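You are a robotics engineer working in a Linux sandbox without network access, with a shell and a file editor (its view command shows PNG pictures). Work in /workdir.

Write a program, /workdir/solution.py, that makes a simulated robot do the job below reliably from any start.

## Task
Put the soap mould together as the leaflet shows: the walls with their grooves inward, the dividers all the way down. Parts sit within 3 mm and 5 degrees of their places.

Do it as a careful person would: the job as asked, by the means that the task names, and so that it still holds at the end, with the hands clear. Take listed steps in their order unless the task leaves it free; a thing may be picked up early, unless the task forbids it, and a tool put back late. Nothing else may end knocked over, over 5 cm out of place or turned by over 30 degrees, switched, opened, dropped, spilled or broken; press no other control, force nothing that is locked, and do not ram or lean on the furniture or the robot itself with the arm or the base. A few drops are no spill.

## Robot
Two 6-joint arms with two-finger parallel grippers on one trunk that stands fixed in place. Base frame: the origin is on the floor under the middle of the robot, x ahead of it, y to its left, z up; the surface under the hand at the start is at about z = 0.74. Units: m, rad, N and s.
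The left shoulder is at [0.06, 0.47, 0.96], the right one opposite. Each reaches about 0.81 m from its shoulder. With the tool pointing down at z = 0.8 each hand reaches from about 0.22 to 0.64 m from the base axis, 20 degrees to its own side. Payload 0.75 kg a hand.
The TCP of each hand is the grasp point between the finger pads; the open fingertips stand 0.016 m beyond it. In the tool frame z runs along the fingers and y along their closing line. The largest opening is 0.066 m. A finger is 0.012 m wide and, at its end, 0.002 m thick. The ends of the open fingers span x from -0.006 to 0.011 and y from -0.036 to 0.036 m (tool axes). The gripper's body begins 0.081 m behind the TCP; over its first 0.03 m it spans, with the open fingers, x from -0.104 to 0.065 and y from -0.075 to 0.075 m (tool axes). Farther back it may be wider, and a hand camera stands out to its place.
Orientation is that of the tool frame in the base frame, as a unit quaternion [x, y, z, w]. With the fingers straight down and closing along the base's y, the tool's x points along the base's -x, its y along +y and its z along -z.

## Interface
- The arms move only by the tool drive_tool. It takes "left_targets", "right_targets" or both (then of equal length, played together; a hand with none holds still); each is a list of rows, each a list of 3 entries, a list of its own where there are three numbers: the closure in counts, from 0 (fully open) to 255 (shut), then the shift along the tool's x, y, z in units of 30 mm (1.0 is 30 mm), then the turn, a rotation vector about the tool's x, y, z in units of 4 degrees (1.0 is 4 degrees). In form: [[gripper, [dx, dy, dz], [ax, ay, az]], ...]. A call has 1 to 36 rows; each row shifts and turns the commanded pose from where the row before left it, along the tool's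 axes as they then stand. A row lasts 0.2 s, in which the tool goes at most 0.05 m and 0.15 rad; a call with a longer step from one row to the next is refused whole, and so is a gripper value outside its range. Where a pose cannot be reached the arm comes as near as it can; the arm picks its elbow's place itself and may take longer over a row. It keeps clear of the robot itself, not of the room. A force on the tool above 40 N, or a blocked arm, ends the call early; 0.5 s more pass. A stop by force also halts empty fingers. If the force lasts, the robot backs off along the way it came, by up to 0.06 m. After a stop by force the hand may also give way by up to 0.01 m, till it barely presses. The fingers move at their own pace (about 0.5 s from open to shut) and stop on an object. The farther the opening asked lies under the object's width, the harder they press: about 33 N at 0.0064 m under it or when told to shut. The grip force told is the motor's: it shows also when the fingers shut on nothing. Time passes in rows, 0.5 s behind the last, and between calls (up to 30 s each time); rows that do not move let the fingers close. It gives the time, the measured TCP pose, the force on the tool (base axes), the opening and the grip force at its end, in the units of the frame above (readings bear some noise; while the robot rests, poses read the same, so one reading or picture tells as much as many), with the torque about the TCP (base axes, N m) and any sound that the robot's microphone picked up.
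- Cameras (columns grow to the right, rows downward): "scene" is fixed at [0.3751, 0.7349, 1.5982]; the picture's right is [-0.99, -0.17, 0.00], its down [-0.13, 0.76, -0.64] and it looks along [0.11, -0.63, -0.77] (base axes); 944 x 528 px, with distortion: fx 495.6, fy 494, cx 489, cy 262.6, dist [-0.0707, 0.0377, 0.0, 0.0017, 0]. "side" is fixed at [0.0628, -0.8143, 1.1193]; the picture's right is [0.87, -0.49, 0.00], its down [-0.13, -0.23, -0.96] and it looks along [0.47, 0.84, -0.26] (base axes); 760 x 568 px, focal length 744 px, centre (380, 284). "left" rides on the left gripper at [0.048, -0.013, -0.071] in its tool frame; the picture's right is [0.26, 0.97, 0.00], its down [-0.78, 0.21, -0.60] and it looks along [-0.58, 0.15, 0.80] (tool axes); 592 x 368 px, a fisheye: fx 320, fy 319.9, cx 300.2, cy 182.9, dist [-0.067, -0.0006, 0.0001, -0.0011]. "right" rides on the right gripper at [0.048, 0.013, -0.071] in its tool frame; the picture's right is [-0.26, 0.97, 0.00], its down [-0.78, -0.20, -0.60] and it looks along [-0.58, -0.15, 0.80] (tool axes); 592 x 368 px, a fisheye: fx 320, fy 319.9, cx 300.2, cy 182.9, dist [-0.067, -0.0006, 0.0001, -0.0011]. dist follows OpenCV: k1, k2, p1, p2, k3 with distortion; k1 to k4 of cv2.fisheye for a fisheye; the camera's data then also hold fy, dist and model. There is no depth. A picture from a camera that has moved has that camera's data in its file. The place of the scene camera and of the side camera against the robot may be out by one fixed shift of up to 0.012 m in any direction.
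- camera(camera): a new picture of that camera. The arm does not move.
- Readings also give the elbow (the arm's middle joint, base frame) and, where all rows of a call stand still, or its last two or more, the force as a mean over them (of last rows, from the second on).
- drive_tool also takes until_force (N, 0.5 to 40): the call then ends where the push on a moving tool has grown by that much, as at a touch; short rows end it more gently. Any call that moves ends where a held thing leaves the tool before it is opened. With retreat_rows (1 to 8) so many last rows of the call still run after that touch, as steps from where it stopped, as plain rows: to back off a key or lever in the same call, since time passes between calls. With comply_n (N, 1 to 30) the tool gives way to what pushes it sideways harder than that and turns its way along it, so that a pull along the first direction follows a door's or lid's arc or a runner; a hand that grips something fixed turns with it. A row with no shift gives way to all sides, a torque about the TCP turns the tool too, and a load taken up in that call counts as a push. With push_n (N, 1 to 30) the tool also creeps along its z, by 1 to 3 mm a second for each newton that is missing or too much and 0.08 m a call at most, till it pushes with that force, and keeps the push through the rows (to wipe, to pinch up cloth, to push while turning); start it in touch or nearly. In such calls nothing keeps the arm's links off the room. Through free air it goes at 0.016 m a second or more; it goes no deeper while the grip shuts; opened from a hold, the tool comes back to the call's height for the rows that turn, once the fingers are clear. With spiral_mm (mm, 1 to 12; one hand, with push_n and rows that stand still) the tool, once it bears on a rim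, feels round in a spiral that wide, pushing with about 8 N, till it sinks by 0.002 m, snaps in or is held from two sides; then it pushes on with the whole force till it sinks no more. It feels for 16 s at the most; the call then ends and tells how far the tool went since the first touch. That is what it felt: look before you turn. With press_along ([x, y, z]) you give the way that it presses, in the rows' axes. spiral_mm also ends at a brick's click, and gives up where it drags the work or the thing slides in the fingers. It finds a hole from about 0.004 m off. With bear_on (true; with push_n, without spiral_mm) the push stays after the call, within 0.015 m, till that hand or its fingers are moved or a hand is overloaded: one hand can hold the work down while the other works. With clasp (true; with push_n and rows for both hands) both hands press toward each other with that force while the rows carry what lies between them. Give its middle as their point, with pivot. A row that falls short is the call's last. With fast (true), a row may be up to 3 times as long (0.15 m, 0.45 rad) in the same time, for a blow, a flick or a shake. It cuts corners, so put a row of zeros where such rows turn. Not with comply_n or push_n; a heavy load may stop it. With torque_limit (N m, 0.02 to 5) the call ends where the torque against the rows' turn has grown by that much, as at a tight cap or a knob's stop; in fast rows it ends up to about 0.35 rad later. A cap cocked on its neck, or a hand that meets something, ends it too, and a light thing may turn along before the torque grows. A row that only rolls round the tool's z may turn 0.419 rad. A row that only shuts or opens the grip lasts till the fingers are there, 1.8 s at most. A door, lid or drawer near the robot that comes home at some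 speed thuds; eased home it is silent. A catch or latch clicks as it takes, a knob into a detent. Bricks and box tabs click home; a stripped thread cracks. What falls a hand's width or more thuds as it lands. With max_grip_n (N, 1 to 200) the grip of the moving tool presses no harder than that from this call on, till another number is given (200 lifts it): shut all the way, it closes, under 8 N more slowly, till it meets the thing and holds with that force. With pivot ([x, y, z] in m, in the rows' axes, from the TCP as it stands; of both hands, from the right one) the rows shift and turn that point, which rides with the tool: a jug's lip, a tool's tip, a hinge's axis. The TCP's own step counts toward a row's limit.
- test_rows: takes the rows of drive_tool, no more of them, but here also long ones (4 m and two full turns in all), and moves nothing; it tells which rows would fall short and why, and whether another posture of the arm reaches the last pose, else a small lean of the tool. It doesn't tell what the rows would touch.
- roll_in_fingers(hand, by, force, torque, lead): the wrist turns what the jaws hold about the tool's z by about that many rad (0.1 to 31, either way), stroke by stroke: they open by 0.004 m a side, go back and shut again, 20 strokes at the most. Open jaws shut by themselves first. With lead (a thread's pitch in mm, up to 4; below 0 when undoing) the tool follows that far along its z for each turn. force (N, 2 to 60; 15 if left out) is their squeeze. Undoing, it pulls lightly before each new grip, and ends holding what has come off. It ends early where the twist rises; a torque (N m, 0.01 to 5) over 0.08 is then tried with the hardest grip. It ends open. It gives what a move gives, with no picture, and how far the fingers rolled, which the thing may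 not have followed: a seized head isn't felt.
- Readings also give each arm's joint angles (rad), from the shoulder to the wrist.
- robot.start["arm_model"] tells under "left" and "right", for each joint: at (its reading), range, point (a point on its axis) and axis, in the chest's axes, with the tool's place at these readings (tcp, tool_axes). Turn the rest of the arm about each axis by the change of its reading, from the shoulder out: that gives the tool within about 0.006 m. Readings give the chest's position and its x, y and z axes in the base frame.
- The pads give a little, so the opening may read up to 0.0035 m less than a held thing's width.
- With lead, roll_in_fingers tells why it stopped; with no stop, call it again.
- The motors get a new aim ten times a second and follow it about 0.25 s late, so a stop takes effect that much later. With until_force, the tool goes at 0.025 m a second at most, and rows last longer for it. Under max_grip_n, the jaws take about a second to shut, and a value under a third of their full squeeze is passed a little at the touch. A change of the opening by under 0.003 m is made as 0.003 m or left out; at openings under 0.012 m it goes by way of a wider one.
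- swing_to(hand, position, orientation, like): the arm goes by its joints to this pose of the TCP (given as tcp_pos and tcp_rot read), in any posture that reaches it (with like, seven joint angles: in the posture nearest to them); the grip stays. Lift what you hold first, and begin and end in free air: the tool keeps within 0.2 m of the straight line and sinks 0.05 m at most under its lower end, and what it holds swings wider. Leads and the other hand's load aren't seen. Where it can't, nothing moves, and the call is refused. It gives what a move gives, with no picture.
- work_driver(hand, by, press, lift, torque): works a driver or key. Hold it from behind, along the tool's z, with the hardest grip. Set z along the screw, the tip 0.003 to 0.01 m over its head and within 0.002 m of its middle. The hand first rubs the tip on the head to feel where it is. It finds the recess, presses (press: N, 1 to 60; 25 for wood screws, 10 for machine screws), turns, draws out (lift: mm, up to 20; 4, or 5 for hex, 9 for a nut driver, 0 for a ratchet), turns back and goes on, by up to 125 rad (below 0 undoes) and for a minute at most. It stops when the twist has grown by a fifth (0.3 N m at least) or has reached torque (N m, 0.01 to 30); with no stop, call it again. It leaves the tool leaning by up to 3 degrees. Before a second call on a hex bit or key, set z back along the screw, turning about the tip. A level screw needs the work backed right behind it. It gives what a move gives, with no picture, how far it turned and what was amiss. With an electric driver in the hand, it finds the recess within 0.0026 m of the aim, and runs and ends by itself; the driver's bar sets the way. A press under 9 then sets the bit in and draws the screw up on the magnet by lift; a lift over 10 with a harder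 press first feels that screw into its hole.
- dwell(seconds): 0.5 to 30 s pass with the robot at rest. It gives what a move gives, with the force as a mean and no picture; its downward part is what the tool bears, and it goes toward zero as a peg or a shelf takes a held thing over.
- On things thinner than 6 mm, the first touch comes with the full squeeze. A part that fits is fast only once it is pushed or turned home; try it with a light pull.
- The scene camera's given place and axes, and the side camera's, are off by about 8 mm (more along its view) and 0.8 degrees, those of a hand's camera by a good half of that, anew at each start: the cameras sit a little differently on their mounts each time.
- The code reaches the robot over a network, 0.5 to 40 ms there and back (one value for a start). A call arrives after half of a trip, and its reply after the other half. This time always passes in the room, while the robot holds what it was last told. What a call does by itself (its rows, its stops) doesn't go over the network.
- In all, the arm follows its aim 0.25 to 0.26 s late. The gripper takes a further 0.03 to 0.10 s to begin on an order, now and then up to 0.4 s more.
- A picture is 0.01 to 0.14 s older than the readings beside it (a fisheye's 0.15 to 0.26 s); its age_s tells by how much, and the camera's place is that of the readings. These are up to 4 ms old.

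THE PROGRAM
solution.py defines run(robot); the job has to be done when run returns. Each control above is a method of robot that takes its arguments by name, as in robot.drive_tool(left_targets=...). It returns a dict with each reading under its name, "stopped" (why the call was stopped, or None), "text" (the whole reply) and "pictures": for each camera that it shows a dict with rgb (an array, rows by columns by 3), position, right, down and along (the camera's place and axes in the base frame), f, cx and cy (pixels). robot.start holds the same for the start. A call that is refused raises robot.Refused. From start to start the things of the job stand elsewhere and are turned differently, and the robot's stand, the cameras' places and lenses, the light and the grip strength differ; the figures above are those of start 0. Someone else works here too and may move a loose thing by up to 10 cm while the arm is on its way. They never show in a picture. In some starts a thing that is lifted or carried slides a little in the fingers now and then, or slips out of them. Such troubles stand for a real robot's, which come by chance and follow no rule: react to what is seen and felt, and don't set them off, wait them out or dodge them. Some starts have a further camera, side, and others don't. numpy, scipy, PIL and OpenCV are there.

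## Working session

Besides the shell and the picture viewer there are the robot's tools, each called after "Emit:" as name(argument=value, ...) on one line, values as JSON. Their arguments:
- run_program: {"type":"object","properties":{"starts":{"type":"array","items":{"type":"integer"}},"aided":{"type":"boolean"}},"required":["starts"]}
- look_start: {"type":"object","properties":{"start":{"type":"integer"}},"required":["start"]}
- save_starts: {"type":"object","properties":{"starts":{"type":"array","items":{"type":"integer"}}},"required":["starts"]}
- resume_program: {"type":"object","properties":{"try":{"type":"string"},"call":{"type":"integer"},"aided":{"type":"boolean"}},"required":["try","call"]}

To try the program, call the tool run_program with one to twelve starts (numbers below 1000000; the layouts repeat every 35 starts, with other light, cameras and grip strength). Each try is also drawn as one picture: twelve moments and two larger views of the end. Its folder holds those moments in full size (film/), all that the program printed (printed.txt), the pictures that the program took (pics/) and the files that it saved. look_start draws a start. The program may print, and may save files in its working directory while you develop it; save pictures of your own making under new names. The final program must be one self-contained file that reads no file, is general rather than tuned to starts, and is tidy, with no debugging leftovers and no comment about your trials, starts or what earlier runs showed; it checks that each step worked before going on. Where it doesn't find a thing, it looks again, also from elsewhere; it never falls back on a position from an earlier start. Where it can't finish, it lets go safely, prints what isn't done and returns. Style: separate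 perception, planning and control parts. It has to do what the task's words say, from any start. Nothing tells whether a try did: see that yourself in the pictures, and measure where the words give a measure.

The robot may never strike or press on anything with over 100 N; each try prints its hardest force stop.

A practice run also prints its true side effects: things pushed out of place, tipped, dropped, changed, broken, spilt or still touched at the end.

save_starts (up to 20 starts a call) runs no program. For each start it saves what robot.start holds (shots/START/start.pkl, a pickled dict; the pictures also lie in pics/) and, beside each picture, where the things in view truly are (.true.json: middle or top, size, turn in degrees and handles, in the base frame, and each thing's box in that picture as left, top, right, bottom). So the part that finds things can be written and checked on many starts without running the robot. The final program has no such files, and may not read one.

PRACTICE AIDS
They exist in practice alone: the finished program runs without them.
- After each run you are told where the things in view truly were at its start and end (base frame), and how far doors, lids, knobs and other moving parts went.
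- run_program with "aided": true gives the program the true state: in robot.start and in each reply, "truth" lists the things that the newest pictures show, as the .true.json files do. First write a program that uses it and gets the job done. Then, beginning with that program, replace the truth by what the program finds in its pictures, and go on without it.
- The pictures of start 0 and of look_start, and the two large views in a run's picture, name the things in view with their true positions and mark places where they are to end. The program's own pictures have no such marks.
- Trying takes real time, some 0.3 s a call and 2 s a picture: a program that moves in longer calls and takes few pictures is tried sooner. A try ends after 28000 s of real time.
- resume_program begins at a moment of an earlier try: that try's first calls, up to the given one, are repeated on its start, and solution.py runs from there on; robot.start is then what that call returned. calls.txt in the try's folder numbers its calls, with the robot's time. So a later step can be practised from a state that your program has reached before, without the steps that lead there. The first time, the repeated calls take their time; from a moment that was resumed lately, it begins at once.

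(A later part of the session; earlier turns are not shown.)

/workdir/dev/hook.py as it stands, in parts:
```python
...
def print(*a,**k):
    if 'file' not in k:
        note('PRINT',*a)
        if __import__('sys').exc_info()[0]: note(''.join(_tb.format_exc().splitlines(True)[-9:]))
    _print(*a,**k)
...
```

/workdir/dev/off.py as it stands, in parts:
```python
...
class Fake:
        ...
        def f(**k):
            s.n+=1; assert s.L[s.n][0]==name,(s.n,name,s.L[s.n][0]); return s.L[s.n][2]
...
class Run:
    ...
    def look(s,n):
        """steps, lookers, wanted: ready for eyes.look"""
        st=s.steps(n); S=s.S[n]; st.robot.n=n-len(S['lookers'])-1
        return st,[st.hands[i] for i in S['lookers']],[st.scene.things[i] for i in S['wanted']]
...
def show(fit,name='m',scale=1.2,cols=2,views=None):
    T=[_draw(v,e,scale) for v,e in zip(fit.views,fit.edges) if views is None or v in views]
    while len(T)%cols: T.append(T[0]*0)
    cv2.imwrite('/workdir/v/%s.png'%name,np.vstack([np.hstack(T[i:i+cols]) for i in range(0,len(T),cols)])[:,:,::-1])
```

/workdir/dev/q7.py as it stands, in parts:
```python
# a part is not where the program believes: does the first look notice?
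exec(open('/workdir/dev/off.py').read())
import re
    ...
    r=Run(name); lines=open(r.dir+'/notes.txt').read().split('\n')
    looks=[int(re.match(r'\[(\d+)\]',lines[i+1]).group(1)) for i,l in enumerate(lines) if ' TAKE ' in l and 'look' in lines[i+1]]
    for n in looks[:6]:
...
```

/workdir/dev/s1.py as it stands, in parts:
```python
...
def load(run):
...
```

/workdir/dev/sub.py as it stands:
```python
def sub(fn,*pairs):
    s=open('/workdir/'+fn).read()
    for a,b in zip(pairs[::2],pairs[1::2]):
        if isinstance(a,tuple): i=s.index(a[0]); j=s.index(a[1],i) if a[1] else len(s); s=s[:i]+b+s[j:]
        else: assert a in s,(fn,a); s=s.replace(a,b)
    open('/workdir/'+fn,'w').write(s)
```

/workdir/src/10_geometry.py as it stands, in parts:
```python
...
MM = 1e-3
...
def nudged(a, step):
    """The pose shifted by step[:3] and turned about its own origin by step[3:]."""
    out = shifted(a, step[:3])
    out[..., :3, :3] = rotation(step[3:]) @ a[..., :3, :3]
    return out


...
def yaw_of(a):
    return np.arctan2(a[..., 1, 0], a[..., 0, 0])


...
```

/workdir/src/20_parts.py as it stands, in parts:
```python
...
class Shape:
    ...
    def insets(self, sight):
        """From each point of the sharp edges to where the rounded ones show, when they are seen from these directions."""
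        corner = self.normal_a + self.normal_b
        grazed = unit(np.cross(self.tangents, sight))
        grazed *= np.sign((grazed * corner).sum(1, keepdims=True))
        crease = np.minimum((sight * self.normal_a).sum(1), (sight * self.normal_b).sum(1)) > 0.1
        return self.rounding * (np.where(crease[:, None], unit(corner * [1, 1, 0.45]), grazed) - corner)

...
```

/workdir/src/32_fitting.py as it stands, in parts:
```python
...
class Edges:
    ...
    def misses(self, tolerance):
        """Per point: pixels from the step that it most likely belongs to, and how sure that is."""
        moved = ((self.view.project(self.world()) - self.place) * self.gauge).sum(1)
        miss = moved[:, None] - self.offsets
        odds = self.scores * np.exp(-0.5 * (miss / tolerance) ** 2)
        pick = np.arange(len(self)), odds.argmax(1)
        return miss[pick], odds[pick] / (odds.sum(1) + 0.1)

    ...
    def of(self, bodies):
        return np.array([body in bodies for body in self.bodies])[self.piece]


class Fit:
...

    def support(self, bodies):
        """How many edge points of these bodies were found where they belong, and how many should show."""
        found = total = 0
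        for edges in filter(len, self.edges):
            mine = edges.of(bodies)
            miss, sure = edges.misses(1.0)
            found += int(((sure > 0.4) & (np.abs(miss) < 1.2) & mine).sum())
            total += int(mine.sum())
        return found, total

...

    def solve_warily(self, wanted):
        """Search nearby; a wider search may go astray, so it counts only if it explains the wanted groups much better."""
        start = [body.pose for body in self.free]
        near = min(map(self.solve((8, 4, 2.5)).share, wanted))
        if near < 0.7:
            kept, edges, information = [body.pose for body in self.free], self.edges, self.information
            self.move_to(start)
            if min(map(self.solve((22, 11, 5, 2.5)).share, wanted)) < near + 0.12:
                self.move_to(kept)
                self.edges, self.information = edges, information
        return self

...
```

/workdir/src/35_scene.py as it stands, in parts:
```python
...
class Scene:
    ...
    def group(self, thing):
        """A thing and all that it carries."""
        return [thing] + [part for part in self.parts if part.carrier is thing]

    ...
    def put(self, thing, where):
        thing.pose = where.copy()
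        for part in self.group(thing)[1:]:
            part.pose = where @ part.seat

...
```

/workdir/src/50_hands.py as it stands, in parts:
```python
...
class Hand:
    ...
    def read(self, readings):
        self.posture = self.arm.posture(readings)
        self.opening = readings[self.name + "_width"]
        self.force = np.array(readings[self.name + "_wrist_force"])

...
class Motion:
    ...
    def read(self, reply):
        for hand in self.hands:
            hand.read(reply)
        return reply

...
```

```bash
cd /workdir; grep -h -o -E "PRINT Setback: the [a-z ]+ (has been moved|is not where it was)" runs/*/notes.txt | sort | uniq -c; ls runs | wc -l; cat > /tmp/mv.py <<'EOF'
import pickle,glob,numpy as np,os
for d in sorted(glob.glob('/workdir/runs/*'))[-75:]:
    if not os.path.exists(d+'/log.pkl'): continue
    L=pickle.load(open(d+'/log.pkl','rb')); last={}; shut=False
    for n,(name,k,o) in enumerate(L):
        if 'left_width' in o and min(o['left_width'],o['right_width'])<0.025 and max(o['left_grip_force'],o['right_grip_force'])>10: break
        for t in o.get('truth') or []:
            c=np.array(t['centre'][:2])
            if t['name'] in last and np.linalg.norm(c-last[t['name']][0])>0.008: print(os.path.basename(d),n,t['name'],np.round((c-last[t['name']][0])*1000),t.get('yaw',0)-last[t['name']][1])
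            last[t['name']]=(c,t.get('yaw',0))
EOF
python3 /tmp/mv.py
```

```text
     11 PRINT Setback: the base is not where it was
      1 PRINT Setback: the long divider has been moved
      3 PRINT Setback: the long divider is not where it was
      6 PRINT Setback: the short divider is not where it was
      3 PRINT Setback: the side wall is not where it was
57
018_start12 0 long side wall [163. 135.] -323.0
018_start12 0 short end wall [  8. 116.] 50.0
018_start12 0 short divider [-10. -44.] 0.0
018_start12 0 short divider [-10. -45.] 0.0
018_start12 1 long side wall [-163. -135.] 323.0
018_start12 1 short end wall [  -8. -116.] -50.0
018_start12 1 long side wall [163. 135.] -323.0
018_start12 1 short end wall [  8. 116.] 50.0
018_start12 1 short divider [20. 89.] 0.0
018_start12 1 short divider [-10. -44.] 0.0
018_start12 1 short divider [-10. -45.] 0.0
018_start12 2 long side wall [-163. -135.] 323.0
018_start12 2 short end wall [  -8. -116.] -50.0
018_start12 2 long side wall [163. 135.] -323.0
018_start12 2 short end wall [  8. 116.] 50.0
018_start12 2 short divider [20. 89.] 0.0
018_start12 2 short divider [-10. -44.] 0.0
018_start12 2 short divider [-10. -45.] 0.0
018_start12 3 long side wall [-163. -135.] 323.0
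018_start12 3 short end wall [  -8. -116.] -50.0
018_start12 3 long side wall [163. 135.] -323.0
018_start12 3 short end wall [  8. 116.] 50.0
018_start12 3 short divider [20. 89.] 0.0
018_start12 3 short divider [-10. -44.] 0.0
018_start12 3 short divider [-10. -45.] 0.0
018_start12 4 long side wall [-163. -135.] 323.0
018_start12 4 short end wall [  -8. -116.] -50.0
018_start12 4 long side wall [163. 135.] -323.0
018_start12 4 short end wall [  8. 116.] 50.0
018_start12 4 short divider [20. 89.] 0.0
018_start12 4 short divider [-10. -44.] 0.0
018_start12 4 short divider [-10. -45.] 0.0
018_start12 5 long side wall [-163. -135.] 323.0
018_start12 5 short end wall [  -8. -116.] -50.0
018_start12 5 long side wall [163. 135.] -323.0
018_start12 5 short end wall [  8. 116.] 50.0
018_start12 5 short divider [20. 89.] 0.0
018_start12 5 short divider [-10. -44.] 0.0
018_start12 5 short divider [-10. -45.] 0.0
018_start12 6 long side wall [-163. -135.] 323.0
018_start12 6 short end wall [  -8. -116.] -50.0
018_start12 6 long side wall [163. 135.] -323.0
018_start12 6 short end wall [  8. 116.] 50.0
018_start12 6 short divider [20. 89.] 0.0
018_start12 6 short divider [-10. -44.] 0.0
018_start12 6 short divider [-10. -45.] 0.0
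018_start12 7 long side wall [-163. -135.] 323.0
018_start12 7 short end wall [  -8. -116.] -50.0
018_start12 7 long side wall [163. 135.] -323.0
018_start12 7 short end wall [  8. 116.] 50.0
018_start12 7 short divider [20. 89.] 0.0
018_start12 7 short divider [-10. -44.] 0.0
018_start12 7 short divider [-10. -45.] 0.0
018_start12 8 long side wall [-163. -135.] 323.0
018_start12 8 short end wall [  -8. -116.] -50.0
018_start12 8 long side wall [163. 135.] -323.0
018_start12 8 short end wall [  8. 116.] 50.0
018_start12 8 short divider [20. 89.] 0.0
018_start12 8 short divider [-10. -44.] 0.0
018_start12 8 short divider [-10. -45.] 0.0
018_start12 9 long side wall [-163. -135.] 323.0
018_start12 9 short end wall [  -8. -116.] -50.0
018_start12 9 long side wall [163. 135.] -323.0
018_start12 9 short end wall [  8. 116.] 50.0
018_start12 9 short divider [20. 89.] 0.0
018_start12 9 short divider [-10. -44.] 0.0
018_start12 9 short divider [-10. -45.] 0.0
018_start12 10 long side wall [-163. -135.] 323.0
018_start12 10 short end wall [  -8. -116.] -50.0
018_start12 10 long side wall [163. 135.] -323.0
018_start12 10 short end wall [  8. 116.] 50.0
018_start12 10 short divider [20. 89.] 0.0
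018_start12 10 short divider [-10. -44.] 0.0
018_start12 10 short divider [-10. -45.] 0.0
018_start12 11 long side wall [-163. -135.] 323.0
018_start12 11 short end wall [  -8. -116.] -50.0
018_start12 11 long side wall [163. 135.] -323.0
018_start12 11 short end wall [  8. 116.] 50.0
018_start12 11 short divider [20. 89.] 0.0
018_start12 11 short divider [-10. -44.] 0.0
018_start12 11 short divider [-10. -45.] 0.0
018_start12 12 long side wall [-163. -135.] 323.0
018_start12 12 short end wall [  -8. -116.] -50.0
018_start12 12 long side wall [163. 135.] -323.0
018_start12 12 short end wall [  8. 116.] 50.0
018_start12 12 short divider [20. 89.] 0.0
018_start12 12 short divider [-10. -44.] 0.0
018_start12 12 short divider [-10. -45.] 0.0
018_start12 13 long side wall [-163. -135.] 323.0
018_start12 13 short end wall [  -8. -116.] -50.0
018_start12 13 long side wall [163. 135.] -323.0
018_start12 13 short end wall [  8. 116.] 50.0
018_start12 13 short divider [20. 89.] 0.0
018_start12 13 short divider [-10. -44.] 0.0
018_start12 13 short divider [-10. -45.] 0.0
018_start12 14 long side wall [-163. -135.] 323.0
018_start12 14 short end wall [  -8. -116.] -50.0
018_start12 14 long side wall [163. 135.] -323.0
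018_start12 14 short end wall [  8. 116.] 50.0
018_start12 14 short divider [20. 89.] 0.0
018_start12 14 short divider [-10. -44.] 0.0
018_start12 14 short divider [-10. -45.] 0.0
018_start12 15 long side wall [-163. -135.] 323.0
018_start12 15 short end wall [  -8. -116.] -50.0
018_start12 15 long side wall [163. 135.] -323.0
018_start12 15 short end wall [  8. 116.] 50.0
018_start12 15 short divider [20. 89.] 0.0
018_start12 15 short divider [-10. -44.] 0.0
018_start12 15 short divider [-10. -45.] 0.0
018_start12 16 long side wall [-163. -135.] 323.0
018_start12 16 short end wall [  -8. -116.] -50.0
018_start12 16 long side wall [163. 135.] -323.0
018_start12 16 short end wall [  8. 116.] 50.0
018_start12 16 short divider [20. 89.] 0.0
018_start12 16 short divider [-10. -44.] 0.0
018_start12 16 short divider [-10. -45.] 0.0
018_start12 17 long side wall [-163. -135.] 323.0
018_start12 17 short end wall [  -8. -116.] -50.0
018_start12 17 long side wall [163. 135.] -323.0
018_start12 17 short end wall [  8. 116.] 50.0
018_start12 17 short divider [20. 89.] 0.0
018_start12 17 short divider [-10. -44.] 0.0
018_start12 17 short divider [-10. -45.] 0.0
018_start12 18 long side wall [-163. -135.] 323.0
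018_start12 18 short end wall [  -8. -116.] -50.0
018_start12 18 long side wall [163. 135.] -323.0
018_start12 18 short end wall [  8. 116.] 50.0
018_start12 18 short divider [20. 89.] 0.0
018_start12 18 short divider [-10. -44.] 0.0
018_start12 18 short divider [-10. -45.] 0.0
018_start12 19 long side wall [-163. -135.] 323.0
018_start12 19 short end wall [  -8. -116.] -50.0
018_start12 19 long side wall [163. 135.] -323.0
018_start12 19 short end wall [  8. 116.] 50.0
018_start12 19 short divider [20. 89.] 0.0
018_start12 19 short divider [-10. -44.] 0.0
018_start12 19 short divider [-10. -45.] 0.0
018_start12 20 long side wall [-163. -135.] 323.0
018_start12 20 short end wall [  -8. -116.] -50.0
018_start12 20 long side wall [163. 135.] -323.0
018_start12 20 short end wall [  8. 116.] 50.0
018_start12 20 short divider [20. 89.] 0.0
018_start12 20 short divider [-10. -44.] 0.0
018_start12 20 short divider [-10. -45.] 0.0
018_start12 21 long side wall [-163. -135.] 323.0
018_start12 21 short end wall [  -8. -116.] -50.0
018_start12 21 long side wall [163. 135.] -323.0
018_start12 21 short end wall [  8. 116.] 50.0
018_start12 21 short divider [20. 89.] 0.0
018_start12 21 short divider [-10. -44.] 0.0
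018_start12 21 short divider [-10. -45.] 0.0
018_start12 22 long side wall [-163. -135.] 323.0
018_start12 22 short end wall [  -8. -116.] -50.0
018_start12 22 long side wall [163. 135.] -323.0
018_start12 22 short end wall [  8. 116.] 50.0
018_start12 22 short divider [20. 89.] 0.0
018_start12 22 short divider [-10. -44.] 0.0
018_start12 22 short divider [-10. -45.] 0.0
018_start12 23 long side wall [-163. -135.] 323.0
018_start12 23 short end wall [  -8. -116.] -50.0
018_start12 23 long side wall [163. 135.] -323.0
018_start12 23 short end wall [  8. 116.] 50.0
018_start12 23 short divider [20. 89.] 0.0
018_start12 23 short divider [-10. -44.] 0.0
018_start12 23 short divider [-10. -45.] 0.0
018_start12 24 long side wall [-163. -135.] 323.0
018_start12 24 short end wall [  -8. -116.] -50.0
018_start12 24 long side wall [163. 135.] -323.0
018_start12 24 short end wall [  8. 116.] 50.0
018_start12 24 short divider [20. 89.] 0.0
018_start12 24 short divider [-10. -44.] 0.0
018_start12 24 short divider [-10. -45.] 0.0
018_start12 25 long side wall [-163. -135.] 323.0
018_start12 25 short end wall [  -8. -116.] -50.0
018_start12 25 long side wall [163. 135.] -323.0
018_start12 25 short end wall [  8. 116.] 50.0
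018_start12 25 short divider [20. 89.] 0.0
018_start12 25 short divider [-10. -44.] 0.0
018_start12 25 short divider [-10. -45.] 0.0
018_start12 26 long side wall [-163. -135.] 323.0
018_start12 26 short end wall [  -8. -116.] -50.0
018_start12 26 long side wall [163. 135.] -323.0
018_start12 26 short end wall [  8. 116.] 50.0
018_start12 26 short divider [20. 89.] 0.0
018_start12 26 short divider [-10. -44.] 0.0
018_start12 26 short divider [-10. -45.] 0.0
018_start12 27 long side wall [-163. -135.] 323.0
018_start12 27 short end wall [  -8. -116.] -50.0
018_start12 27 long side wall [163. 135.] -323.0
018_start12 27 short end wall [  8. 116.] 50.0
018_start12 27 short divider [20. 89.] 0.0
018_start12 27 short divider [-10. -44.] 0.0
018_start12 27 short divider [-10. -45.] 0.0
018_start12 28 long side wall [-163. -135.] 323.0
018_start12 28 short end wall [  -8. -116.] -50.0
018_start12 28 long side wall [163. 135.] -323.0
018_start12 28 short end wall [  8. 116.] 50.0
018_start12 28 short divider [20. 89.] 0.0
018_start12 28 short divider [-10. -44.] 0.0
018_start12 28 short divider [-10. -45.] 0.0
018_start12 29 long side wall [-163. -135.] 323.0
018_start12 29 short end wall [  -8. -116.] -50.0
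018_start12 29 long side wall [163. 135.] -323.0
018_start12 29 short end wall [  8. 116.] 50.0
018_start12 29 short divider [20. 89.] 0.0
018_start12 29 short divider [-10. -44.] 0.0
018_start12 29 short divider [-10. -45.] 0.0
018_start12 30 long side wall [-163. -135.] 323.0
018_start12 30 short end wall [  -8. -116.] -50.0
018_start12 30 long side wall [163. 135.] -323.0
018_start12 30 short end wall [  8. 116.] 50.0
018_start12 30 short divider [20. 89.] 0.0
018_start12 30 short divider [-10. -44.] 0.0
018_start12 30 short divider [-10. -45.] 0.0
018_start12 31 long side wall [-163. -135.] 323.0
018_start12 31 short end wall [  -8. -116.] -50.0
018_start12 31 long side wall [163. 135.] -323.0
018_start12 31 short end wall [  8. 116.] 50.0
018_start12 31 short divider [20. 89.] 0.0
018_start12 31 short divider [-10. -44.] 0.0
018_start12 31 short divider [-10. -45.] 0.0
018_start12 32 long side wall [-163. -135.] 323.0
018_start12 32 short end wall [  -8. -116.] -50.0
018_start12 32 long side wall [163. 135.] -323.0
018_start12 32 short end wall [  8. 116.] 50.0
018_start12 32 short divider [20. 89.] 0.0
018_start12 32 short divider [-10. -44.] 0.0
018_start12 32 short divider [-10. -45.] 0.0
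018_start12 33 long side wall [-163. -135.] 323.0
018_start12 33 short end wall [  -8. -116.] -50.0
018_start12 33 long side wall [163. 135.] -323.0
018_start12 33 short end wall [  8. 116.] 50.0
018_start12 33 short divider [20. 89.] 0.0
018_start12 33 short divider [-10. -44.] 0.0
018_start12 33 short divider [-10. -45.] 0.0
018_start12 34 long side wall [-163. -135.] 323.0
018_start12 34 short end wall [  -8. -116.] -50.0
018_start12 34 long side wall [163. 135.] -323.0
018_start12 34 short end wall [  8. 116.] 50.0
018_start12 34 short divider [20. 89.] 0.0
018_start12 34 short divider [-10. -44.] 0.0
018_start12 34 short divider [-10. -45.] 0.0
018_start12 35 long side wall [-163. -135.] 323.0
018_start12 35 short end wall [  -8. -116.] -50.0
018_start12 35 long side wall [163. 135.] -323.0
018_start12 35 short end wall [  8. 116.] 50.0
018_start12 35 short divider [20. 89.] 0.0
018_start12 35 short divider [-10. -44.] 0.0
018_start12 35 short divider [-10. -45.] 0.0
018_start12 36 long side wall [-163. -135.] 323.0
018_start12 36 short end wall [  -8. -116.] -50.0
018_start12 36 long side wall [163. 135.] -323.0
018_start12 36 short end wall [  8. 116.] 50.0
018_start12 36 short divider [20. 89.] 0.0
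018_start12 36 short divider [-10. -44.] 0.0
018_start12 36 short divider [-10. -45.] 0.0
018_start12 37 long side wall [-163. -135.] 323.0
018_start12 37 short end wall [  -8. -116.] -50.0
018_start12 37 long side wall [163. 135.] -323.0
018_start12 37 short end wall [  8. 116.] 50.0
018_start12 37 short divider [20. 89.] 0.0
018_start12 37 short divider [-10. -44.] 0.0
018_start12 37 short divider [-10. -45.] 0.0
018_start12 38 long side wall [-163. -135.] 323.0
018_start12 38 short end wall [  -8. -116.] -50.0
018_start12 38 long side wall [163. 135.] -323.0
018_start12 38 short end wall [  8. 116.] 50.0
018_start12 38 short divider [20. 89.] 0.0
018_start12 38 short divider [-10. -44.] 0.0
018_start12 38 short divider [-10. -45.] 0.0
018_start12 39 long side wall [-163. -135.] 323.0
018_start12 39 short end wall [  -8. -116.] -50.0
018_start12 39 long side wall [163. 135.] -323.0
018_start12 39 short end wall [  8. 116.] 50.0
018_start12 39 short divider [20. 89.] 0.0
018_start12 39 short divider [-10. -44.] 0.0
018_start12 39 short divider [-10. -45.] 0.0
018_start12 40 long side wall [-163. -135.] 323.0
018_start12 40 short end wall [  -8. -116.] -50.0
018_start12 40 long side wall [163. 135.] -323.0
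018_start12 40 short end wall [  8. 116.] 50.0
018_start12 40 short divider [20. 89.] 0.0
018_start12 40 short divider [-10. -44.] 0.0
018_start12 40 short divider [-10. -45.] 0.0
018_start12 41 long side wall [-163. -135.] 323.0
018_start12 41 short end wall [  -8. -116.] -50.0
018_start12 41 long side wall [163. 135.] -323.0
018_start12 41 short end wall [  8. 116.] 50.0
018_start12 41 short divider [20. 89.] 0.0
018_start12 41 short divider [-10. -44.] 0.0
018_start12 41 short divider [-10. -45.] 0.0
018_start12 42 long side wall [-163. -135.] 323.0
018_start12 42 short end wall [  -8. -116.] -50.0
018_start12 42 long side wall [163. 135.] -323.0
018_start12 42 short end wall [  8. 116.] 50.0
018_start12 42 short divider [20. 89.] 0.0
018_start12 42 short divider [-10. -44.] 0.0
018_start12 42 short divider [-10. -45.] 0.0
018_start12 43 long side wall [-163. -135.] 323.0
018_start12 43 short end wall [  -8. -116.] -50.0
018_start12 43 long side wall [163. 135.] -323.0
018_start12 43 short end wall [  8. 116.] 50.0
018_start12 43 short divider [20. 89.] 0.0
018_start12 43 short divider [-10. -44.] 0.0
018_start12 43 short divider [-10. -45.] 0.0
018_start12 44 long side wall [-163. -135.] 323.0
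018_start12 44 short end wall [  -8. -116.] -50.0
018_start12 44 long side wall [163. 135.] -323.0
018_start12 44 short end wall [  8. 116.] 50.0
018_start12 44 short divider [20. 89.] 0.0
018_start12 44 short divider [-10. -44.] 0.0
018_start12 44 short divider [-10. -45.] 0.0
018_start12 45 long side wall [-163. -135.] 323.0
018_start12 45 short end wall [  -8. -116.] -50.0
018_start12 45 long side wall [163. 135.] -323.0
< truncated lines 322-6832 >
....0
022_start4 45 short divider [ 16. -44.] 0.0
022_start4 45 short divider [ 16. -43.] 0.0
022_start4 46 long side wall [101. -59.] 5.0
022_start4 46 short end wall [  23. -162.] -111.0
022_start4 46 long side wall [-101.   59.] -5.0
022_start4 46 short end wall [-23. 162.] 111.0
022_start4 46 short divider [-32.  87.] 0.0
022_start4 46 short divider [ 16. -44.] 0.0
022_start4 46 short divider [ 16. -43.] 0.0
022_start5 0 long side wall [-13. 107.] -7.0
022_start5 0 short end wall [75. 26.] 22.0
022_start5 0 short divider [-12. -45.] 0.0
022_start5 0 short divider [-12. -44.] 0.0
022_start5 1 long side wall [  13. -107.] 7.0
022_start5 1 short end wall [-75. -26.] -22.0
022_start5 1 long side wall [-13. 107.] -7.0
022_start5 1 short end wall [75. 26.] 22.0
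022_start5 1 short divider [24. 89.] 0.0
022_start5 1 short divider [-12. -45.] 0.0
022_start5 1 short divider [-12. -44.] 0.0
022_start5 2 long side wall [  13. -107.] 7.0
022_start5 2 short end wall [-75. -26.] -22.0
022_start5 2 long side wall [-13. 107.] -7.0
022_start5 2 short end wall [75. 26.] 22.0
022_start5 2 short divider [24. 89.] 0.0
022_start5 2 short divider [-12. -45.] 0.0
022_start5 2 short divider [-12. -44.] 0.0
022_start5 3 long side wall [  13. -107.] 7.0
022_start5 3 short end wall [-75. -26.] -22.0
022_start5 3 long side wall [-13. 107.] -7.0
022_start5 3 short end wall [75. 26.] 22.0
022_start5 3 short divider [24. 89.] 0.0
022_start5 3 short divider [-12. -45.] 0.0
022_start5 3 short divider [-12. -44.] 0.0
022_start5 4 long side wall [  13. -107.] 7.0
022_start5 4 short end wall [-75. -26.] -22.0
022_start5 4 long side wall [-13. 107.] -7.0
022_start5 4 short end wall [75. 26.] 22.0
022_start5 4 short divider [24. 89.] 0.0
022_start5 4 short divider [-12. -45.] 0.0
022_start5 4 short divider [-12. -44.] 0.0
022_start5 5 long side wall [  13. -107.] 7.0
022_start5 5 short end wall [-75. -26.] -22.0
022_start5 5 long side wall [-13. 107.] -7.0
022_start5 5 short end wall [75. 26.] 22.0
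022_start5 5 short divider [24. 89.] 0.0
022_start5 5 short divider [-12. -45.] 0.0
022_start5 5 short divider [-12. -44.] 0.0
022_start5 6 long side wall [  13. -107.] 7.0
022_start5 6 short end wall [-75. -26.] -22.0
022_start5 6 long side wall [-13. 107.] -7.0
022_start5 6 short end wall [75. 26.] 22.0
022_start5 6 short divider [24. 89.] 0.0
022_start5 6 short divider [-12. -45.] 0.0
022_start5 6 short divider [-12. -44.] 0.0
022_start5 7 long side wall [  13. -107.] 7.0
022_start5 7 short end wall [-75. -26.] -22.0
022_start5 7 long side wall [-13. 107.] -7.0
022_start5 7 short end wall [75. 26.] 22.0
022_start5 7 short divider [24. 89.] 0.0
022_start5 7 short divider [-12. -45.] 0.0
022_start5 7 short divider [-12. -44.] 0.0
022_start5 8 long side wall [  13. -107.] 7.0
022_start5 8 short end wall [-75. -26.] -22.0
022_start5 8 long side wall [-13. 107.] -7.0
022_start5 8 short end wall [75. 26.] 22.0
022_start5 8 short divider [24. 89.] 0.0
022_start5 8 short divider [-12. -45.] 0.0
022_start5 8 short divider [-12. -44.] 0.0
022_start5 9 long side wall [  13. -107.] 7.0
022_start5 9 short end wall [-75. -26.] -22.0
022_start5 9 long side wall [-13. 107.] -7.0
022_start5 9 short end wall [75. 26.] 22.0
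022_start5 9 short divider [24. 89.] 0.0
022_start5 9 short divider [-12. -45.] 0.0
022_start5 9 short divider [-12. -44.] 0.0
022_start5 10 long side wall [  13. -107.] 7.0
022_start5 10 short end wall [-75. -26.] -22.0
022_start5 10 long side wall [-13. 107.] -7.0
022_start5 10 short end wall [75. 26.] 22.0
022_start5 10 short divider [24. 89.] 0.0
022_start5 10 short divider [-12. -45.] 0.0
022_start5 10 short divider [-12. -44.] 0.0
022_start5 11 long side wall [  13. -107.] 7.0
022_start5 11 short end wall [-75. -26.] -22.0
022_start5 11 long side wall [-13. 107.] -7.0
022_start5 11 short end wall [75. 26.] 22.0
022_start5 11 short divider [24. 89.] 0.0
022_start5 11 short divider [-12. -45.] 0.0
022_start5 11 short divider [-12. -44.] 0.0
022_start5 12 long side wall [  13. -107.] 7.0
022_start5 12 short end wall [-75. -26.] -22.0
022_start5 12 long side wall [-13. 107.] -7.0
022_start5 12 short end wall [75. 26.] 22.0
022_start5 12 short divider [24. 89.] 0.0
022_start5 12 short divider [-12. -45.] 0.0
022_start5 12 short divider [-12. -44.] 0.0
022_start5 13 long side wall [  13. -107.] 7.0
022_start5 13 short end wall [-75. -26.] -22.0
022_start5 13 long side wall [-13. 107.] -7.0
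022_start5 13 short end wall [75. 26.] 22.0
022_start5 13 short divider [24. 89.] 0.0
022_start5 13 short divider [-12. -45.] 0.0
022_start5 13 short divider [-12. -44.] 0.0
022_start5 14 long side wall [  13. -107.] 7.0
022_start5 14 short end wall [-75. -26.] -22.0
022_start5 14 long side wall [-13. 107.] -7.0
022_start5 14 short end wall [75. 26.] 22.0
022_start5 14 short divider [24. 89.] 0.0
022_start5 14 short divider [-12. -45.] 0.0
022_start5 14 short divider [-12. -44.] 0.0
022_start5 15 long side wall [  13. -107.] 7.0
022_start5 15 short end wall [-75. -26.] -22.0
022_start5 15 long side wall [-13. 107.] -7.0
022_start5 15 short end wall [75. 26.] 22.0
022_start5 15 short divider [24. 89.] 0.0
022_start5 15 short divider [-12. -45.] 0.0
022_start5 15 short divider [-12. -44.] 0.0
022_start5 16 long side wall [  13. -107.] 7.0
022_start5 16 short end wall [-75. -26.] -22.0
022_start5 16 long side wall [-13. 107.] -7.0
022_start5 16 short end wall [75. 26.] 22.0
022_start5 16 short divider [24. 89.] 0.0
022_start5 16 short divider [-12. -45.] 0.0
022_start5 16 short divider [-12. -44.] 0.0
022_start5 17 long side wall [  13. -107.] 7.0
022_start5 17 short end wall [-75. -26.] -22.0
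022_start5 17 long side wall [-13. 107.] -7.0
022_start5 17 short end wall [75. 26.] 22.0
022_start5 17 short divider [24. 89.] 0.0
022_start5 17 short divider [-12. -45.] 0.0
022_start5 17 short divider [-12. -44.] 0.0
022_start5 18 long side wall [  13. -107.] 7.0
022_start5 18 short end wall [-75. -26.] -22.0
022_start5 18 long side wall [-13. 107.] -7.0
022_start5 18 short end wall [75. 26.] 22.0
022_start5 18 short divider [24. 89.] 0.0
022_start5 18 short divider [-12. -45.] 0.0
022_start5 18 short divider [-12. -44.] 0.0
022_start5 19 long side wall [  13. -107.] 7.0
022_start5 19 short end wall [-75. -26.] -22.0
022_start5 19 long side wall [-13. 107.] -7.0
022_start5 19 short end wall [75. 26.] 22.0
022_start5 19 short divider [24. 89.] 0.0
022_start5 19 short divider [-12. -45.] 0.0
022_start5 19 short divider [-12. -44.] 0.0
022_start5 20 long side wall [  13. -107.] 7.0
022_start5 20 short end wall [-75. -26.] -22.0
022_start5 20 long side wall [-13. 107.] -7.0
022_start5 20 short end wall [75. 26.] 22.0
022_start5 20 short divider [24. 89.] 0.0
022_start5 20 short divider [-12. -45.] 0.0
022_start5 20 short divider [-12. -44.] 0.0
022_start5 21 long side wall [  13. -107.] 7.0
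022_start5 21 short end wall [-75. -26.] -22.0
022_start5 21 long side wall [-13. 107.] -7.0
022_start5 21 short end wall [75. 26.] 22.0
022_start5 21 short divider [24. 89.] 0.0
022_start5 21 short divider [-12. -45.] 0.0
022_start5 21 short divider [-12. -44.] 0.0
022_start5 22 long side wall [  13. -107.] 7.0
022_start5 22 short end wall [-75. -26.] -22.0
022_start5 22 long side wall [-13. 107.] -7.0
022_start5 22 short end wall [75. 26.] 22.0
022_start5 22 short divider [24. 89.] 0.0
022_start5 22 short divider [-12. -45.] 0.0
022_start5 22 short divider [-12. -44.] 0.0
022_start5 23 long side wall [  13. -107.] 7.0
022_start5 23 short end wall [-75. -26.] -22.0
022_start5 23 long side wall [-13. 107.] -7.0
022_start5 23 short end wall [75. 26.] 22.0
022_start5 23 short divider [24. 89.] 0.0
022_start5 23 short divider [-12. -45.] 0.0
022_start5 23 short divider [-12. -44.] 0.0
022_start5 24 long side wall [  13. -107.] 7.0
022_start5 24 short end wall [-75. -26.] -22.0
022_start5 24 long side wall [-13. 107.] -7.0
022_start5 24 short end wall [75. 26.] 22.0
022_start5 24 short divider [24. 89.] 0.0
022_start5 24 short divider [-12. -45.] 0.0
022_start5 24 short divider [-12. -44.] 0.0
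022_start5 25 long side wall [  13. -107.] 7.0
022_start5 25 short end wall [-75. -26.] -22.0
022_start5 25 long side wall [-13. 107.] -7.0
022_start5 25 short end wall [75. 26.] 22.0
022_start5 25 short divider [24. 89.] 0.0
022_start5 25 short divider [-12. -45.] 0.0
022_start5 25 short divider [-12. -44.] 0.0
022_start5 26 long side wall [  13. -107.] 7.0
022_start5 26 short end wall [-75. -26.] -22.0
022_start5 26 long side wall [-13. 107.] -7.0
022_start5 26 short end wall [75. 26.] 22.0
022_start5 26 short divider [24. 89.] 0.0
022_start5 26 short divider [-12. -45.] 0.0
022_start5 26 short divider [-12. -44.] 0.0
022_start5 27 long side wall [  13. -107.] 7.0
022_start5 27 short end wall [-75. -26.] -22.0
022_start5 27 long side wall [-13. 107.] -7.0
022_start5 27 short end wall [75. 26.] 22.0
022_start5 27 short divider [24. 89.] 0.0
022_start5 27 short divider [-12. -45.] 0.0
022_start5 27 short divider [-12. -44.] 0.0
022_start5 28 long side wall [  13. -107.] 7.0
022_start5 28 short end wall [-75. -26.] -22.0
022_start5 28 long side wall [-13. 107.] -7.0
022_start5 28 short end wall [75. 26.] 22.0
022_start5 28 short divider [24. 89.] 0.0
022_start5 28 short divider [-12. -45.] 0.0
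022_start5 28 short divider [-12. -44.] 0.0
022_start5 29 long side wall [  13. -107.] 7.0
022_start5 29 short end wall [-75. -26.] -22.0
022_start5 29 long side wall [-13. 107.] -7.0
022_start5 29 short end wall [75. 26.] 22.0
022_start5 29 short divider [24. 89.] 0.0
022_start5 29 short divider [-12. -45.] 0.0
022_start5 29 short divider [-12. -44.] 0.0
022_start5 30 long side wall [  13. -107.] 7.0
022_start5 30 short end wall [-75. -26.] -22.0
022_start5 30 long side wall [-13. 107.] -7.0
022_start5 30 short end wall [75. 26.] 22.0
022_start5 30 short divider [24. 89.] 0.0
022_start5 30 short divider [-12. -45.] 0.0
022_start5 30 short divider [-12. -44.] 0.0
022_start5 31 long side wall [  13. -107.] 7.0
022_start5 31 short end wall [-75. -26.] -22.0
022_start5 31 long side wall [-13. 107.] -7.0
022_start5 31 short end wall [75. 26.] 22.0
022_start5 31 short divider [24. 89.] 0.0
022_start5 31 short divider [-12. -45.] 0.0
022_start5 31 short divider [-12. -44.] 0.0
022_start5 32 long side wall [  13. -107.] 7.0
022_start5 32 short end wall [-75. -26.] -22.0
022_start5 32 long side wall [-13. 107.] -7.0
022_start5 32 short end wall [75. 26.] 22.0
022_start5 32 short divider [24. 89.] 0.0
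022_start5 32 short divider [-12. -45.] 0.0
022_start5 32 short divider [-12. -44.] 0.0
022_start5 33 long side wall [  13. -107.] 7.0
022_start5 33 short end wall [-75. -26.] -22.0
022_start5 33 long side wall [-13. 107.] -7.0
022_start5 33 short end wall [75. 26.] 22.0
022_start5 33 short divider [24. 89.] 0.0
022_start5 33 short divider [-12. -45.] 0.0
022_start5 33 short divider [-12. -44.] 0.0
022_start5 34 long side wall [  13. -107.] 7.0
022_start5 34 short end wall [-75. -26.] -22.0
022_start5 34 long side wall [-13. 107.] -7.0
022_start5 34 short end wall [75. 26.] 22.0
022_start5 34 short divider [24. 89.] 0.0
022_start5 34 short divider [-12. -45.] 0.0
022_start5 34 short divider [-12. -44.] 0.0
022_start5 35 long side wall [  13. -107.] 7.0
022_start5 35 short end wall [-75. -26.] -22.0
022_start5 35 long side wall [-13. 107.] -7.0
022_start5 35 short end wall [75. 26.] 22.0
022_start5 35 short divider [24. 89.] 0.0
022_start5 35 short divider [-12. -45.] 0.0
022_start5 35 short divider [-12. -44.] 0.0
022_start5 36 long side wall [  13. -107.] 7.0
022_start5 36 short end wall [-75. -26.] -22.0
022_start5 36 long side wall [-13. 107.] -7.0
022_start5 36 short end wall [75. 26.] 22.0
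022_start5 36 short divider [24. 89.] 0.0
022_start5 36 short divider [-12. -45.] 0.0
022_start5 36 short divider [-12. -44.] 0.0
022_start5 37 long side wall [  13. -107.] 7.0
022_start5 37 short end wall [-75. -26.] -22.0
022_start5 37 long side wall [-13. 107.] -7.0
022_start5 37 short end wall [75. 26.] 22.0
022_start5 37 short divider [24. 89.] 0.0
022_start5 37 short divider [-12. -45.] 0.0
022_start5 37 short divider [-12. -44.] 0.0
022_start5 38 long side wall [  13. -107.] 7.0
022_start5 38 short end wall [-75. -26.] -22.0
022_start5 38 long side wall [-13. 107.] -7.0
022_start5 38 short end wall [75. 26.] 22.0
022_start5 38 short divider [24. 89.] 0.0
022_start5 38 short divider [-12. -45.] 0.0
022_start5 38 short divider [-12. -44.] 0.0
022_start5 39 long side wall [  13. -107.] 7.0
022_start5 39 short end wall [-75. -26.] -22.0
022_start5 39 long side wall [-13. 107.] -7.0
022_start5 39 short end wall [75. 26.] 22.0
022_start5 39 short divider [24. 89.] 0.0
022_start5 39 short divider [-12. -45.] 0.0
022_start5 39 short divider [-12. -44.] 0.0
022_start5 40 long side wall [  13. -107.] 7.0
022_start5 40 short end wall [-75. -26.] -22.0
022_start5 40 long side wall [-13. 107.] -7.0
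022_start5 40 short end wall [75. 26.] 22.0
022_start5 40 short divider [24. 89.] 0.0
022_start5 40 short divider [-12. -45.] 0.0
022_start5 40 short divider [-12. -44.] 0.0
022_start5 41 long side wall [  13. -107.] 7.0
022_start5 41 short end wall [-75. -26.] -22.0
022_start5 41 long side wall [-13. 107.] -7.0
022_start5 41 short end wall [75. 26.] 22.0
022_start5 41 short divider [24. 89.] 0.0
022_start5 41 short divider [-12. -45.] 0.0
022_start5 41 short divider [-12. -44.] 0.0
022_start5 42 long side wall [  13. -107.] 7.0
022_start5 42 short end wall [-75. -26.] -22.0
022_start5 42 long side wall [-13. 107.] -7.0
022_start5 42 short end wall [75. 26.] 22.0
022_start5 42 short divider [24. 89.] 0.0
022_start5 42 short divider [-12. -45.] 0.0
022_start5 42 short divider [-12. -44.] 0.0
022_start5 43 long side wall [  13. -107.] 7.0
022_start5 43 short end wall [-75. -26.] -22.0
022_start5 43 long side wall [-13. 107.] -7.0
022_start5 43 short end wall [75. 26.] 22.0
022_start5 43 short divider [24. 89.] 0.0
022_start5 43 short divider [-12. -45.] 0.0
022_start5 43 short divider [-12. -44.] 0.0
022_start5 44 long side wall [  13. -107.] 7.0
022_start5 44 short end wall [-75. -26.] -22.0
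022_start5 44 long side wall [-13. 107.] -7.0
022_start5 44 short end wall [75. 26.] 22.0
022_start5 44 short divider [24. 89.] 0.0
022_start5 44 short divider [-12. -45.] 0.0
022_start5 44 short divider [-12. -44.] 0.0
022_start5 45 long side wall [  13. -107.] 7.0
022_start5 45 short end wall [-75. -26.] -22.0
022_start5 45 long side wall [-13. 107.] -7.0
022_start5 45 short end wall [75. 26.] 22.0
022_start5 45 short divider [24. 89.] 0.0
022_start5 45 short divider [-12. -45.] 0.0
022_start5 45 short divider [-12. -44.] 0.0
022_start5 46 long side wall [  13. -107.] 7.0
022_start5 46 short end wall [-75. -26.] -22.0
022_start5 46 long side wall [-13. 107.] -7.0
022_start5 46 short end wall [75. 26.] 22.0
022_start5 46 short divider [24. 89.] 0.0
022_start5 46 short divider [-12. -45.] 0.0
022_start5 46 short divider [-12. -44.] 0.0
```

```bash
cd /workdir; sed -n '/^class Edges/,/^class Tie/p' src/32_fitting.py | head -130
```

```text
class Edges:
    """Points on the edges of some bodies that a view should show, and where it does show them."""

    STEP = 4.0          # pixels between points
    SIDE = 1.75         # pixels from an edge at which its two sides are judged
    GLOW = 0.15         # pixels by which the brighter side spreads over an edge
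    CANDIDATES = 3
    NEAR = 0.17         # for points nearer to the camera than this, a 'pixel' is taken that much larger

    def __init__(self, view, bodies, others=(), step=STEP):
        self.view, self.bodies = view, bodies
        blocking = [*bodies, *others, Body(np.eye(4), PLATFORM)]
        self.gather(step)
        eye = view.camera[:3, 3]
        world = self.world()
        depth = np.linalg.norm(world - eye, axis=1)
        self.keep(cast_rays(eye, unit(world - eye), blocking, 0.15 * MM)[0] > depth - 0.6 * MM)
        self.judge_sides(blocking)
        self.local = self.local + self.inset
        self.place = view.project(self.world())

    FIELDS = ("local", "piece", "edge", "place", "normal", "rim", "inset")

    def keep(self, chosen):
        for name in self.FIELDS:
            setattr(self, name, getattr(self, name)[chosen])

    def __len__(self):
        return len(self.piece)

    def world(self):
        poses = np.array([body.pose for body in self.bodies])[self.piece]
        return np.einsum("nij,nj->ni", poses[:, :3, :3], self.local) + poses[:, :3, 3]

    @property
    def gauge(self):
        """Measures a move in the picture along each point's normal."""
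        return self.normal / (self.normal ** 2).sum(1, keepdims=True)

    def gather(self, step):
        picture, camera = self.view.picture, self.view.camera
        found = []
        for number, body in enumerate(self.bodies):
            shape, to_camera = body.shape, inverse(camera) @ body.pose
            sight = unit(inverse(to_camera)[:3, 3] - shape.points)
            facing = np.maximum((sight * shape.normal_a).sum(1), (sight * shape.normal_b).sum(1)) > 0
            points = carry(to_camera, shape.points)
            place = picture.lens.project(points)
            along = picture.lens.project(points + 1e-4 * shape.tangents @ to_camera[:3, :3].T) - place
            length = np.linalg.norm(along, axis=1) * shape.lengths / 1e-4
            tally = np.floor(np.cumsum(np.minimum(length / step, 1.0)))
            chosen = facing & (points[:, 2] > 0.02) & picture.lens.inside(place, 4) \
                & (np.diff(tally, prepend=0) > 0) & (length * shape.edge_size > 2.5)
            chosen = np.flatnonzero(chosen)
            column, row = np.rint(place[chosen]).astype(int).T
            chosen = chosen[picture.blind[row, column] == 0]
            pixel = np.clip(self.NEAR / np.linalg.norm(points[chosen], axis=1, keepdims=True), 1, 2.5)
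            found.append((shape.points[chosen], np.full(len(chosen), number), shape.edge[chosen] + 10000 * number,
                          place[chosen], pixel * unit(along[chosen] @ [[0, 1], [-1, 0]]), shape.rim[chosen],
                          shape.insets(sight)[chosen]))
        for name, values in zip(self.FIELDS, zip(*found)):
            setattr(self, name, np.concatenate(values))

    def judge_sides(self, blocking):
        """Keep the points where the model has one clean step, and note the colour on either side."""
        camera, count = self.view.camera, len(self)
        offsets = np.array([-3.0, -0.6, 0.6, 3.0])
        places = self.place[:, None] + offsets[:, None] * self.normal[:, None]
        rays = self.view.picture.lens.rays(places.reshape(-1, 2)) @ camera[:3, :3].T
        _, index, facing = cast_rays(camera[:3, 3], rays, blocking)
        colour = np.array([body.shape.colour for body in blocking] + [TABLE])[index].reshape(count, 4)
        facing = facing.reshape(count, 4, 3)
        alike = (colour[:, :-1] == colour[:, 1:]) & ((facing[:, :-1] * facing[:, 1:]).sum(2) > 0.8)
        rise = np.rint(facing[:, 2, 2] - facing[:, 1, 2])
        self.sides = colour[:, 1:3]
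        self.brighter = np.where(self.rim != 0, self.rim, rise * (colour[:, 1] == colour[:, 2]))
        self.clean = alike[:, 0] & alike[:, 2]
        self.FIELDS = Edges.FIELDS + ("sides", "brighter", "clean")
        self.keep(~alike[:, 1] | (self.rim != 0))

    def search(self, reach):
        """Look along each point's normal for steps with the expected colours on their two sides."""
        count = len(self)
        self.offsets, self.scores = np.zeros((2, count, self.CANDIDATES))
        if not count:
            return self
        picture, margin = self.view.picture, int(round(2 * self.SIDE + 0.5))
        steps = np.arange(-2 * math.ceil(reach) - margin, 2 * math.ceil(reach) + margin + 1) / 2
        places = self.place[:, None] + steps[:, None] * self.normal[:, None]
        along = (self.normal @ [[0, -1], [1, 0]])[:, None]
        profile = sum(pixels_at(picture.rgb, places + k * along) for k in (-1.2, 0, 1.2)) / 3
        slope = ndimage.gaussian_filter1d(profile, 1.5, axis=1, order=1) * 2
        strength = np.linalg.norm(slope, axis=2)
        colours = np.concatenate([pixels_at(picture.colours[..., :3], places),
                                  pixels_at(picture.colours[..., 3:], places)], -1)
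        rows = np.arange(count)
        before = np.roll(colours[rows, :, self.sides[:, 0]], margin, 1)
        after = np.roll(colours[rows, :, self.sides[:, 1]], -margin, 1)
        score = (0.06 + before) * (0.06 + after) * strength ** 3 / (strength ** 3 + 6.0 ** 3)
        score *= (self.brighter[:, None] * slope.sum(2) >= 0) & picture.lens.inside(places, 2)
        score *= pixels_at(picture.blind, places) == 0
        left, right = np.roll(strength, 1, 1), np.roll(strength, -1, 1)
        score *= (strength > left) & (strength >= right)
        score[:, :margin] = score[:, -margin:] = 0
        best = np.argsort(-score * np.exp(-0.5 * (steps / reach) ** 2), axis=1)[:, :self.CANDIDATES]
        pick = rows[:, None], best
        fraction = 0.5 * (left - right)[pick] / np.minimum((left - 2 * strength + right)[pick], -1e-6)
        glow = self.GLOW * np.tanh(slope.sum(2) / (profile.sum(2) + 20) * 5)[pick] / np.linalg.norm(self.normal, axis=1)[:, None]
        self.offsets = steps[best] + 0.5 * np.clip(fraction, -0.5, 0.5) + glow
        self.scores = score[pick]
        return self

    def misses(self, tolerance):
        """Per point: pixels from the step that it most likely belongs to, and how sure that is."""
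        moved = ((self.view.project(self.world()) - self.place) * self.gauge).sum(1)
        miss = moved[:, None] - self.offsets
        odds = self.scores * np.exp(-0.5 * (miss / tolerance) ** 2)
        pick = np.arange(len(self)), odds.argmax(1)
        return miss[pick], odds[pick] / (odds.sum(1) + 0.1)

    def slopes(self):
        """How each point's miss changes with a nudge of its own body, and of the camera's body."""
        camera, world = self.view.camera, self.world()
        by_point = np.einsum("ni,nij->nj", self.gauge, self.view.picture.lens.slopes(carry(inverse(camera), world)))
        by_point = by_point @ camera[:3, :3].T
        origins = np.array([body.pose[:3, 3] for body in self.bodies])[self.piece]
        return (np.c_[by_point, np.cross(world - origins, by_point)],
                -np.c_[by_point, np.cross(world - self.view.body.pose[:3, 3], by_point)])

    def weights(self, sure, tolerance, scale):
```

```bash
cd /workdir; cat > /tmp/e2.py <<'EOF'
exec(open('/workdir/dev/sub.py').read())
sub('src/32_fitting.py',
'"normal", "rim", "inset")','"normal", "rim", "inset", "across")',
'shape.insets(sight)[chosen]))','shape.insets(sight)[chosen], np.abs(shape.tangents[chosen, 0]) < 0.7))',
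('    def support(self, bodies):','    def solve_warily'),
'''    def support(self, bodies, across=False):
        """How many edge points of these bodies were found where they belong, and how many should show.

        With 'across' only those edges count that run across a body's length."""
        found = total = 0
        for edges in filter(len, self.edges):
            mine = edges.of(bodies) & (edges.across | (not across))
            miss, sure = edges.misses(1.0)
            found += int(((sure > 0.4) & (np.abs(miss) < 1.2) & mine).sum())
            total += int(mine.sum())
        return found, total

    def share(self, bodies, across=False):
        found, total = self.support(bodies, across)
        return found / (total + (5 if across else 15))

''')
EOF
python3 /tmp/e2.py; cat > dev/q8.py <<'EOF'
exec(open('/workdir/dev/off.py').read())
import re
rng=np.random.default_rng(1); A={};B={}
for name in sys.argv[1].split(','):
    r=Run(name); lines=open(r.dir+'/notes.txt').read().split('\n')
    looks=[int(re.match(r'\[(\d+)\]',lines[i+1]).group(1)) for i,l in enumerate(lines) if ' TAKE ' in l and 'look' in lines[i+1]]
    for n in looks:
        for k in range(3):
            st,hands,wanted=r.look(n); p=wanted[0]; mover=p.carrier or p
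            if p.held: continue
            d=rng.uniform(12,100)*MM*(k>0); a=yaw_of(p.pose)+math.pi*(k%2)
            st.scene.put(mover,nudged(mover.pose,np.r_[d*math.cos(a),d*math.sin(a),0,0,0,0]))
            try: f=st.eyes.look(hands,wanted); (B if k else A).setdefault(str(p),[]).append(f.support([p],True))
            except Trouble: pass
for k in A: print(k,'\n true ',' '.join('%d/%d'%x for x in sorted(A[k],key=lambda x:x[0]/(x[1]+5))[:14]),'\n moved',' '.join('%d/%d'%x for x in sorted(B[k],key=lambda x:-x[0]/(x[1]+5))[:14]))
EOF
python3 dev/q8.py 022_start30,022_start31,022_start0,022_start1,022_start2,022_start33,022_start4,022_start32 2>&1 | tail -20
```

```text
side wall 
 true  60/96 76/108 33/44 40/53 39/50 44/57 75/97 38/46 44/54 81/103 44/53 39/46 44/52 45/53 
 moved 35/44 33/46 27/42 69/122 59/113 42/79 54/110 37/82 46/110 34/81 25/64 32/90 43/140 33/111
end wall 
 true  19/24 21/26 21/24 21/24 24/27 24/26 41/47 30/33 23/24 23/24 23/24 25/26 41/45 24/24 
 moved 20/23 10/18 34/78 11/26 7/16 10/26 6/14 5/13 5/14 6/22 10/43 4/17 4/17 10/51
long divider 
 true  25/46 33/48 33/47 37/50 35/47 35/46 38/48 35/42 32/37 
 moved 24/34 35/52 24/46 24/46 19/38 22/53 10/29 17/54 14/44 16/55 13/46 9/31 10/41 9/51
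short divider 
 true  13/17 28/40 12/14 12/14 12/14 13/15 26/32 16/17 24/28 16/17 24/28 30/36 25/29 28/33 
 moved 23/25 10/15 16/29 26/52 25/51 15/30 23/54 10/24 5/14 5/15 6/20 5/16 4/16 2/7
```

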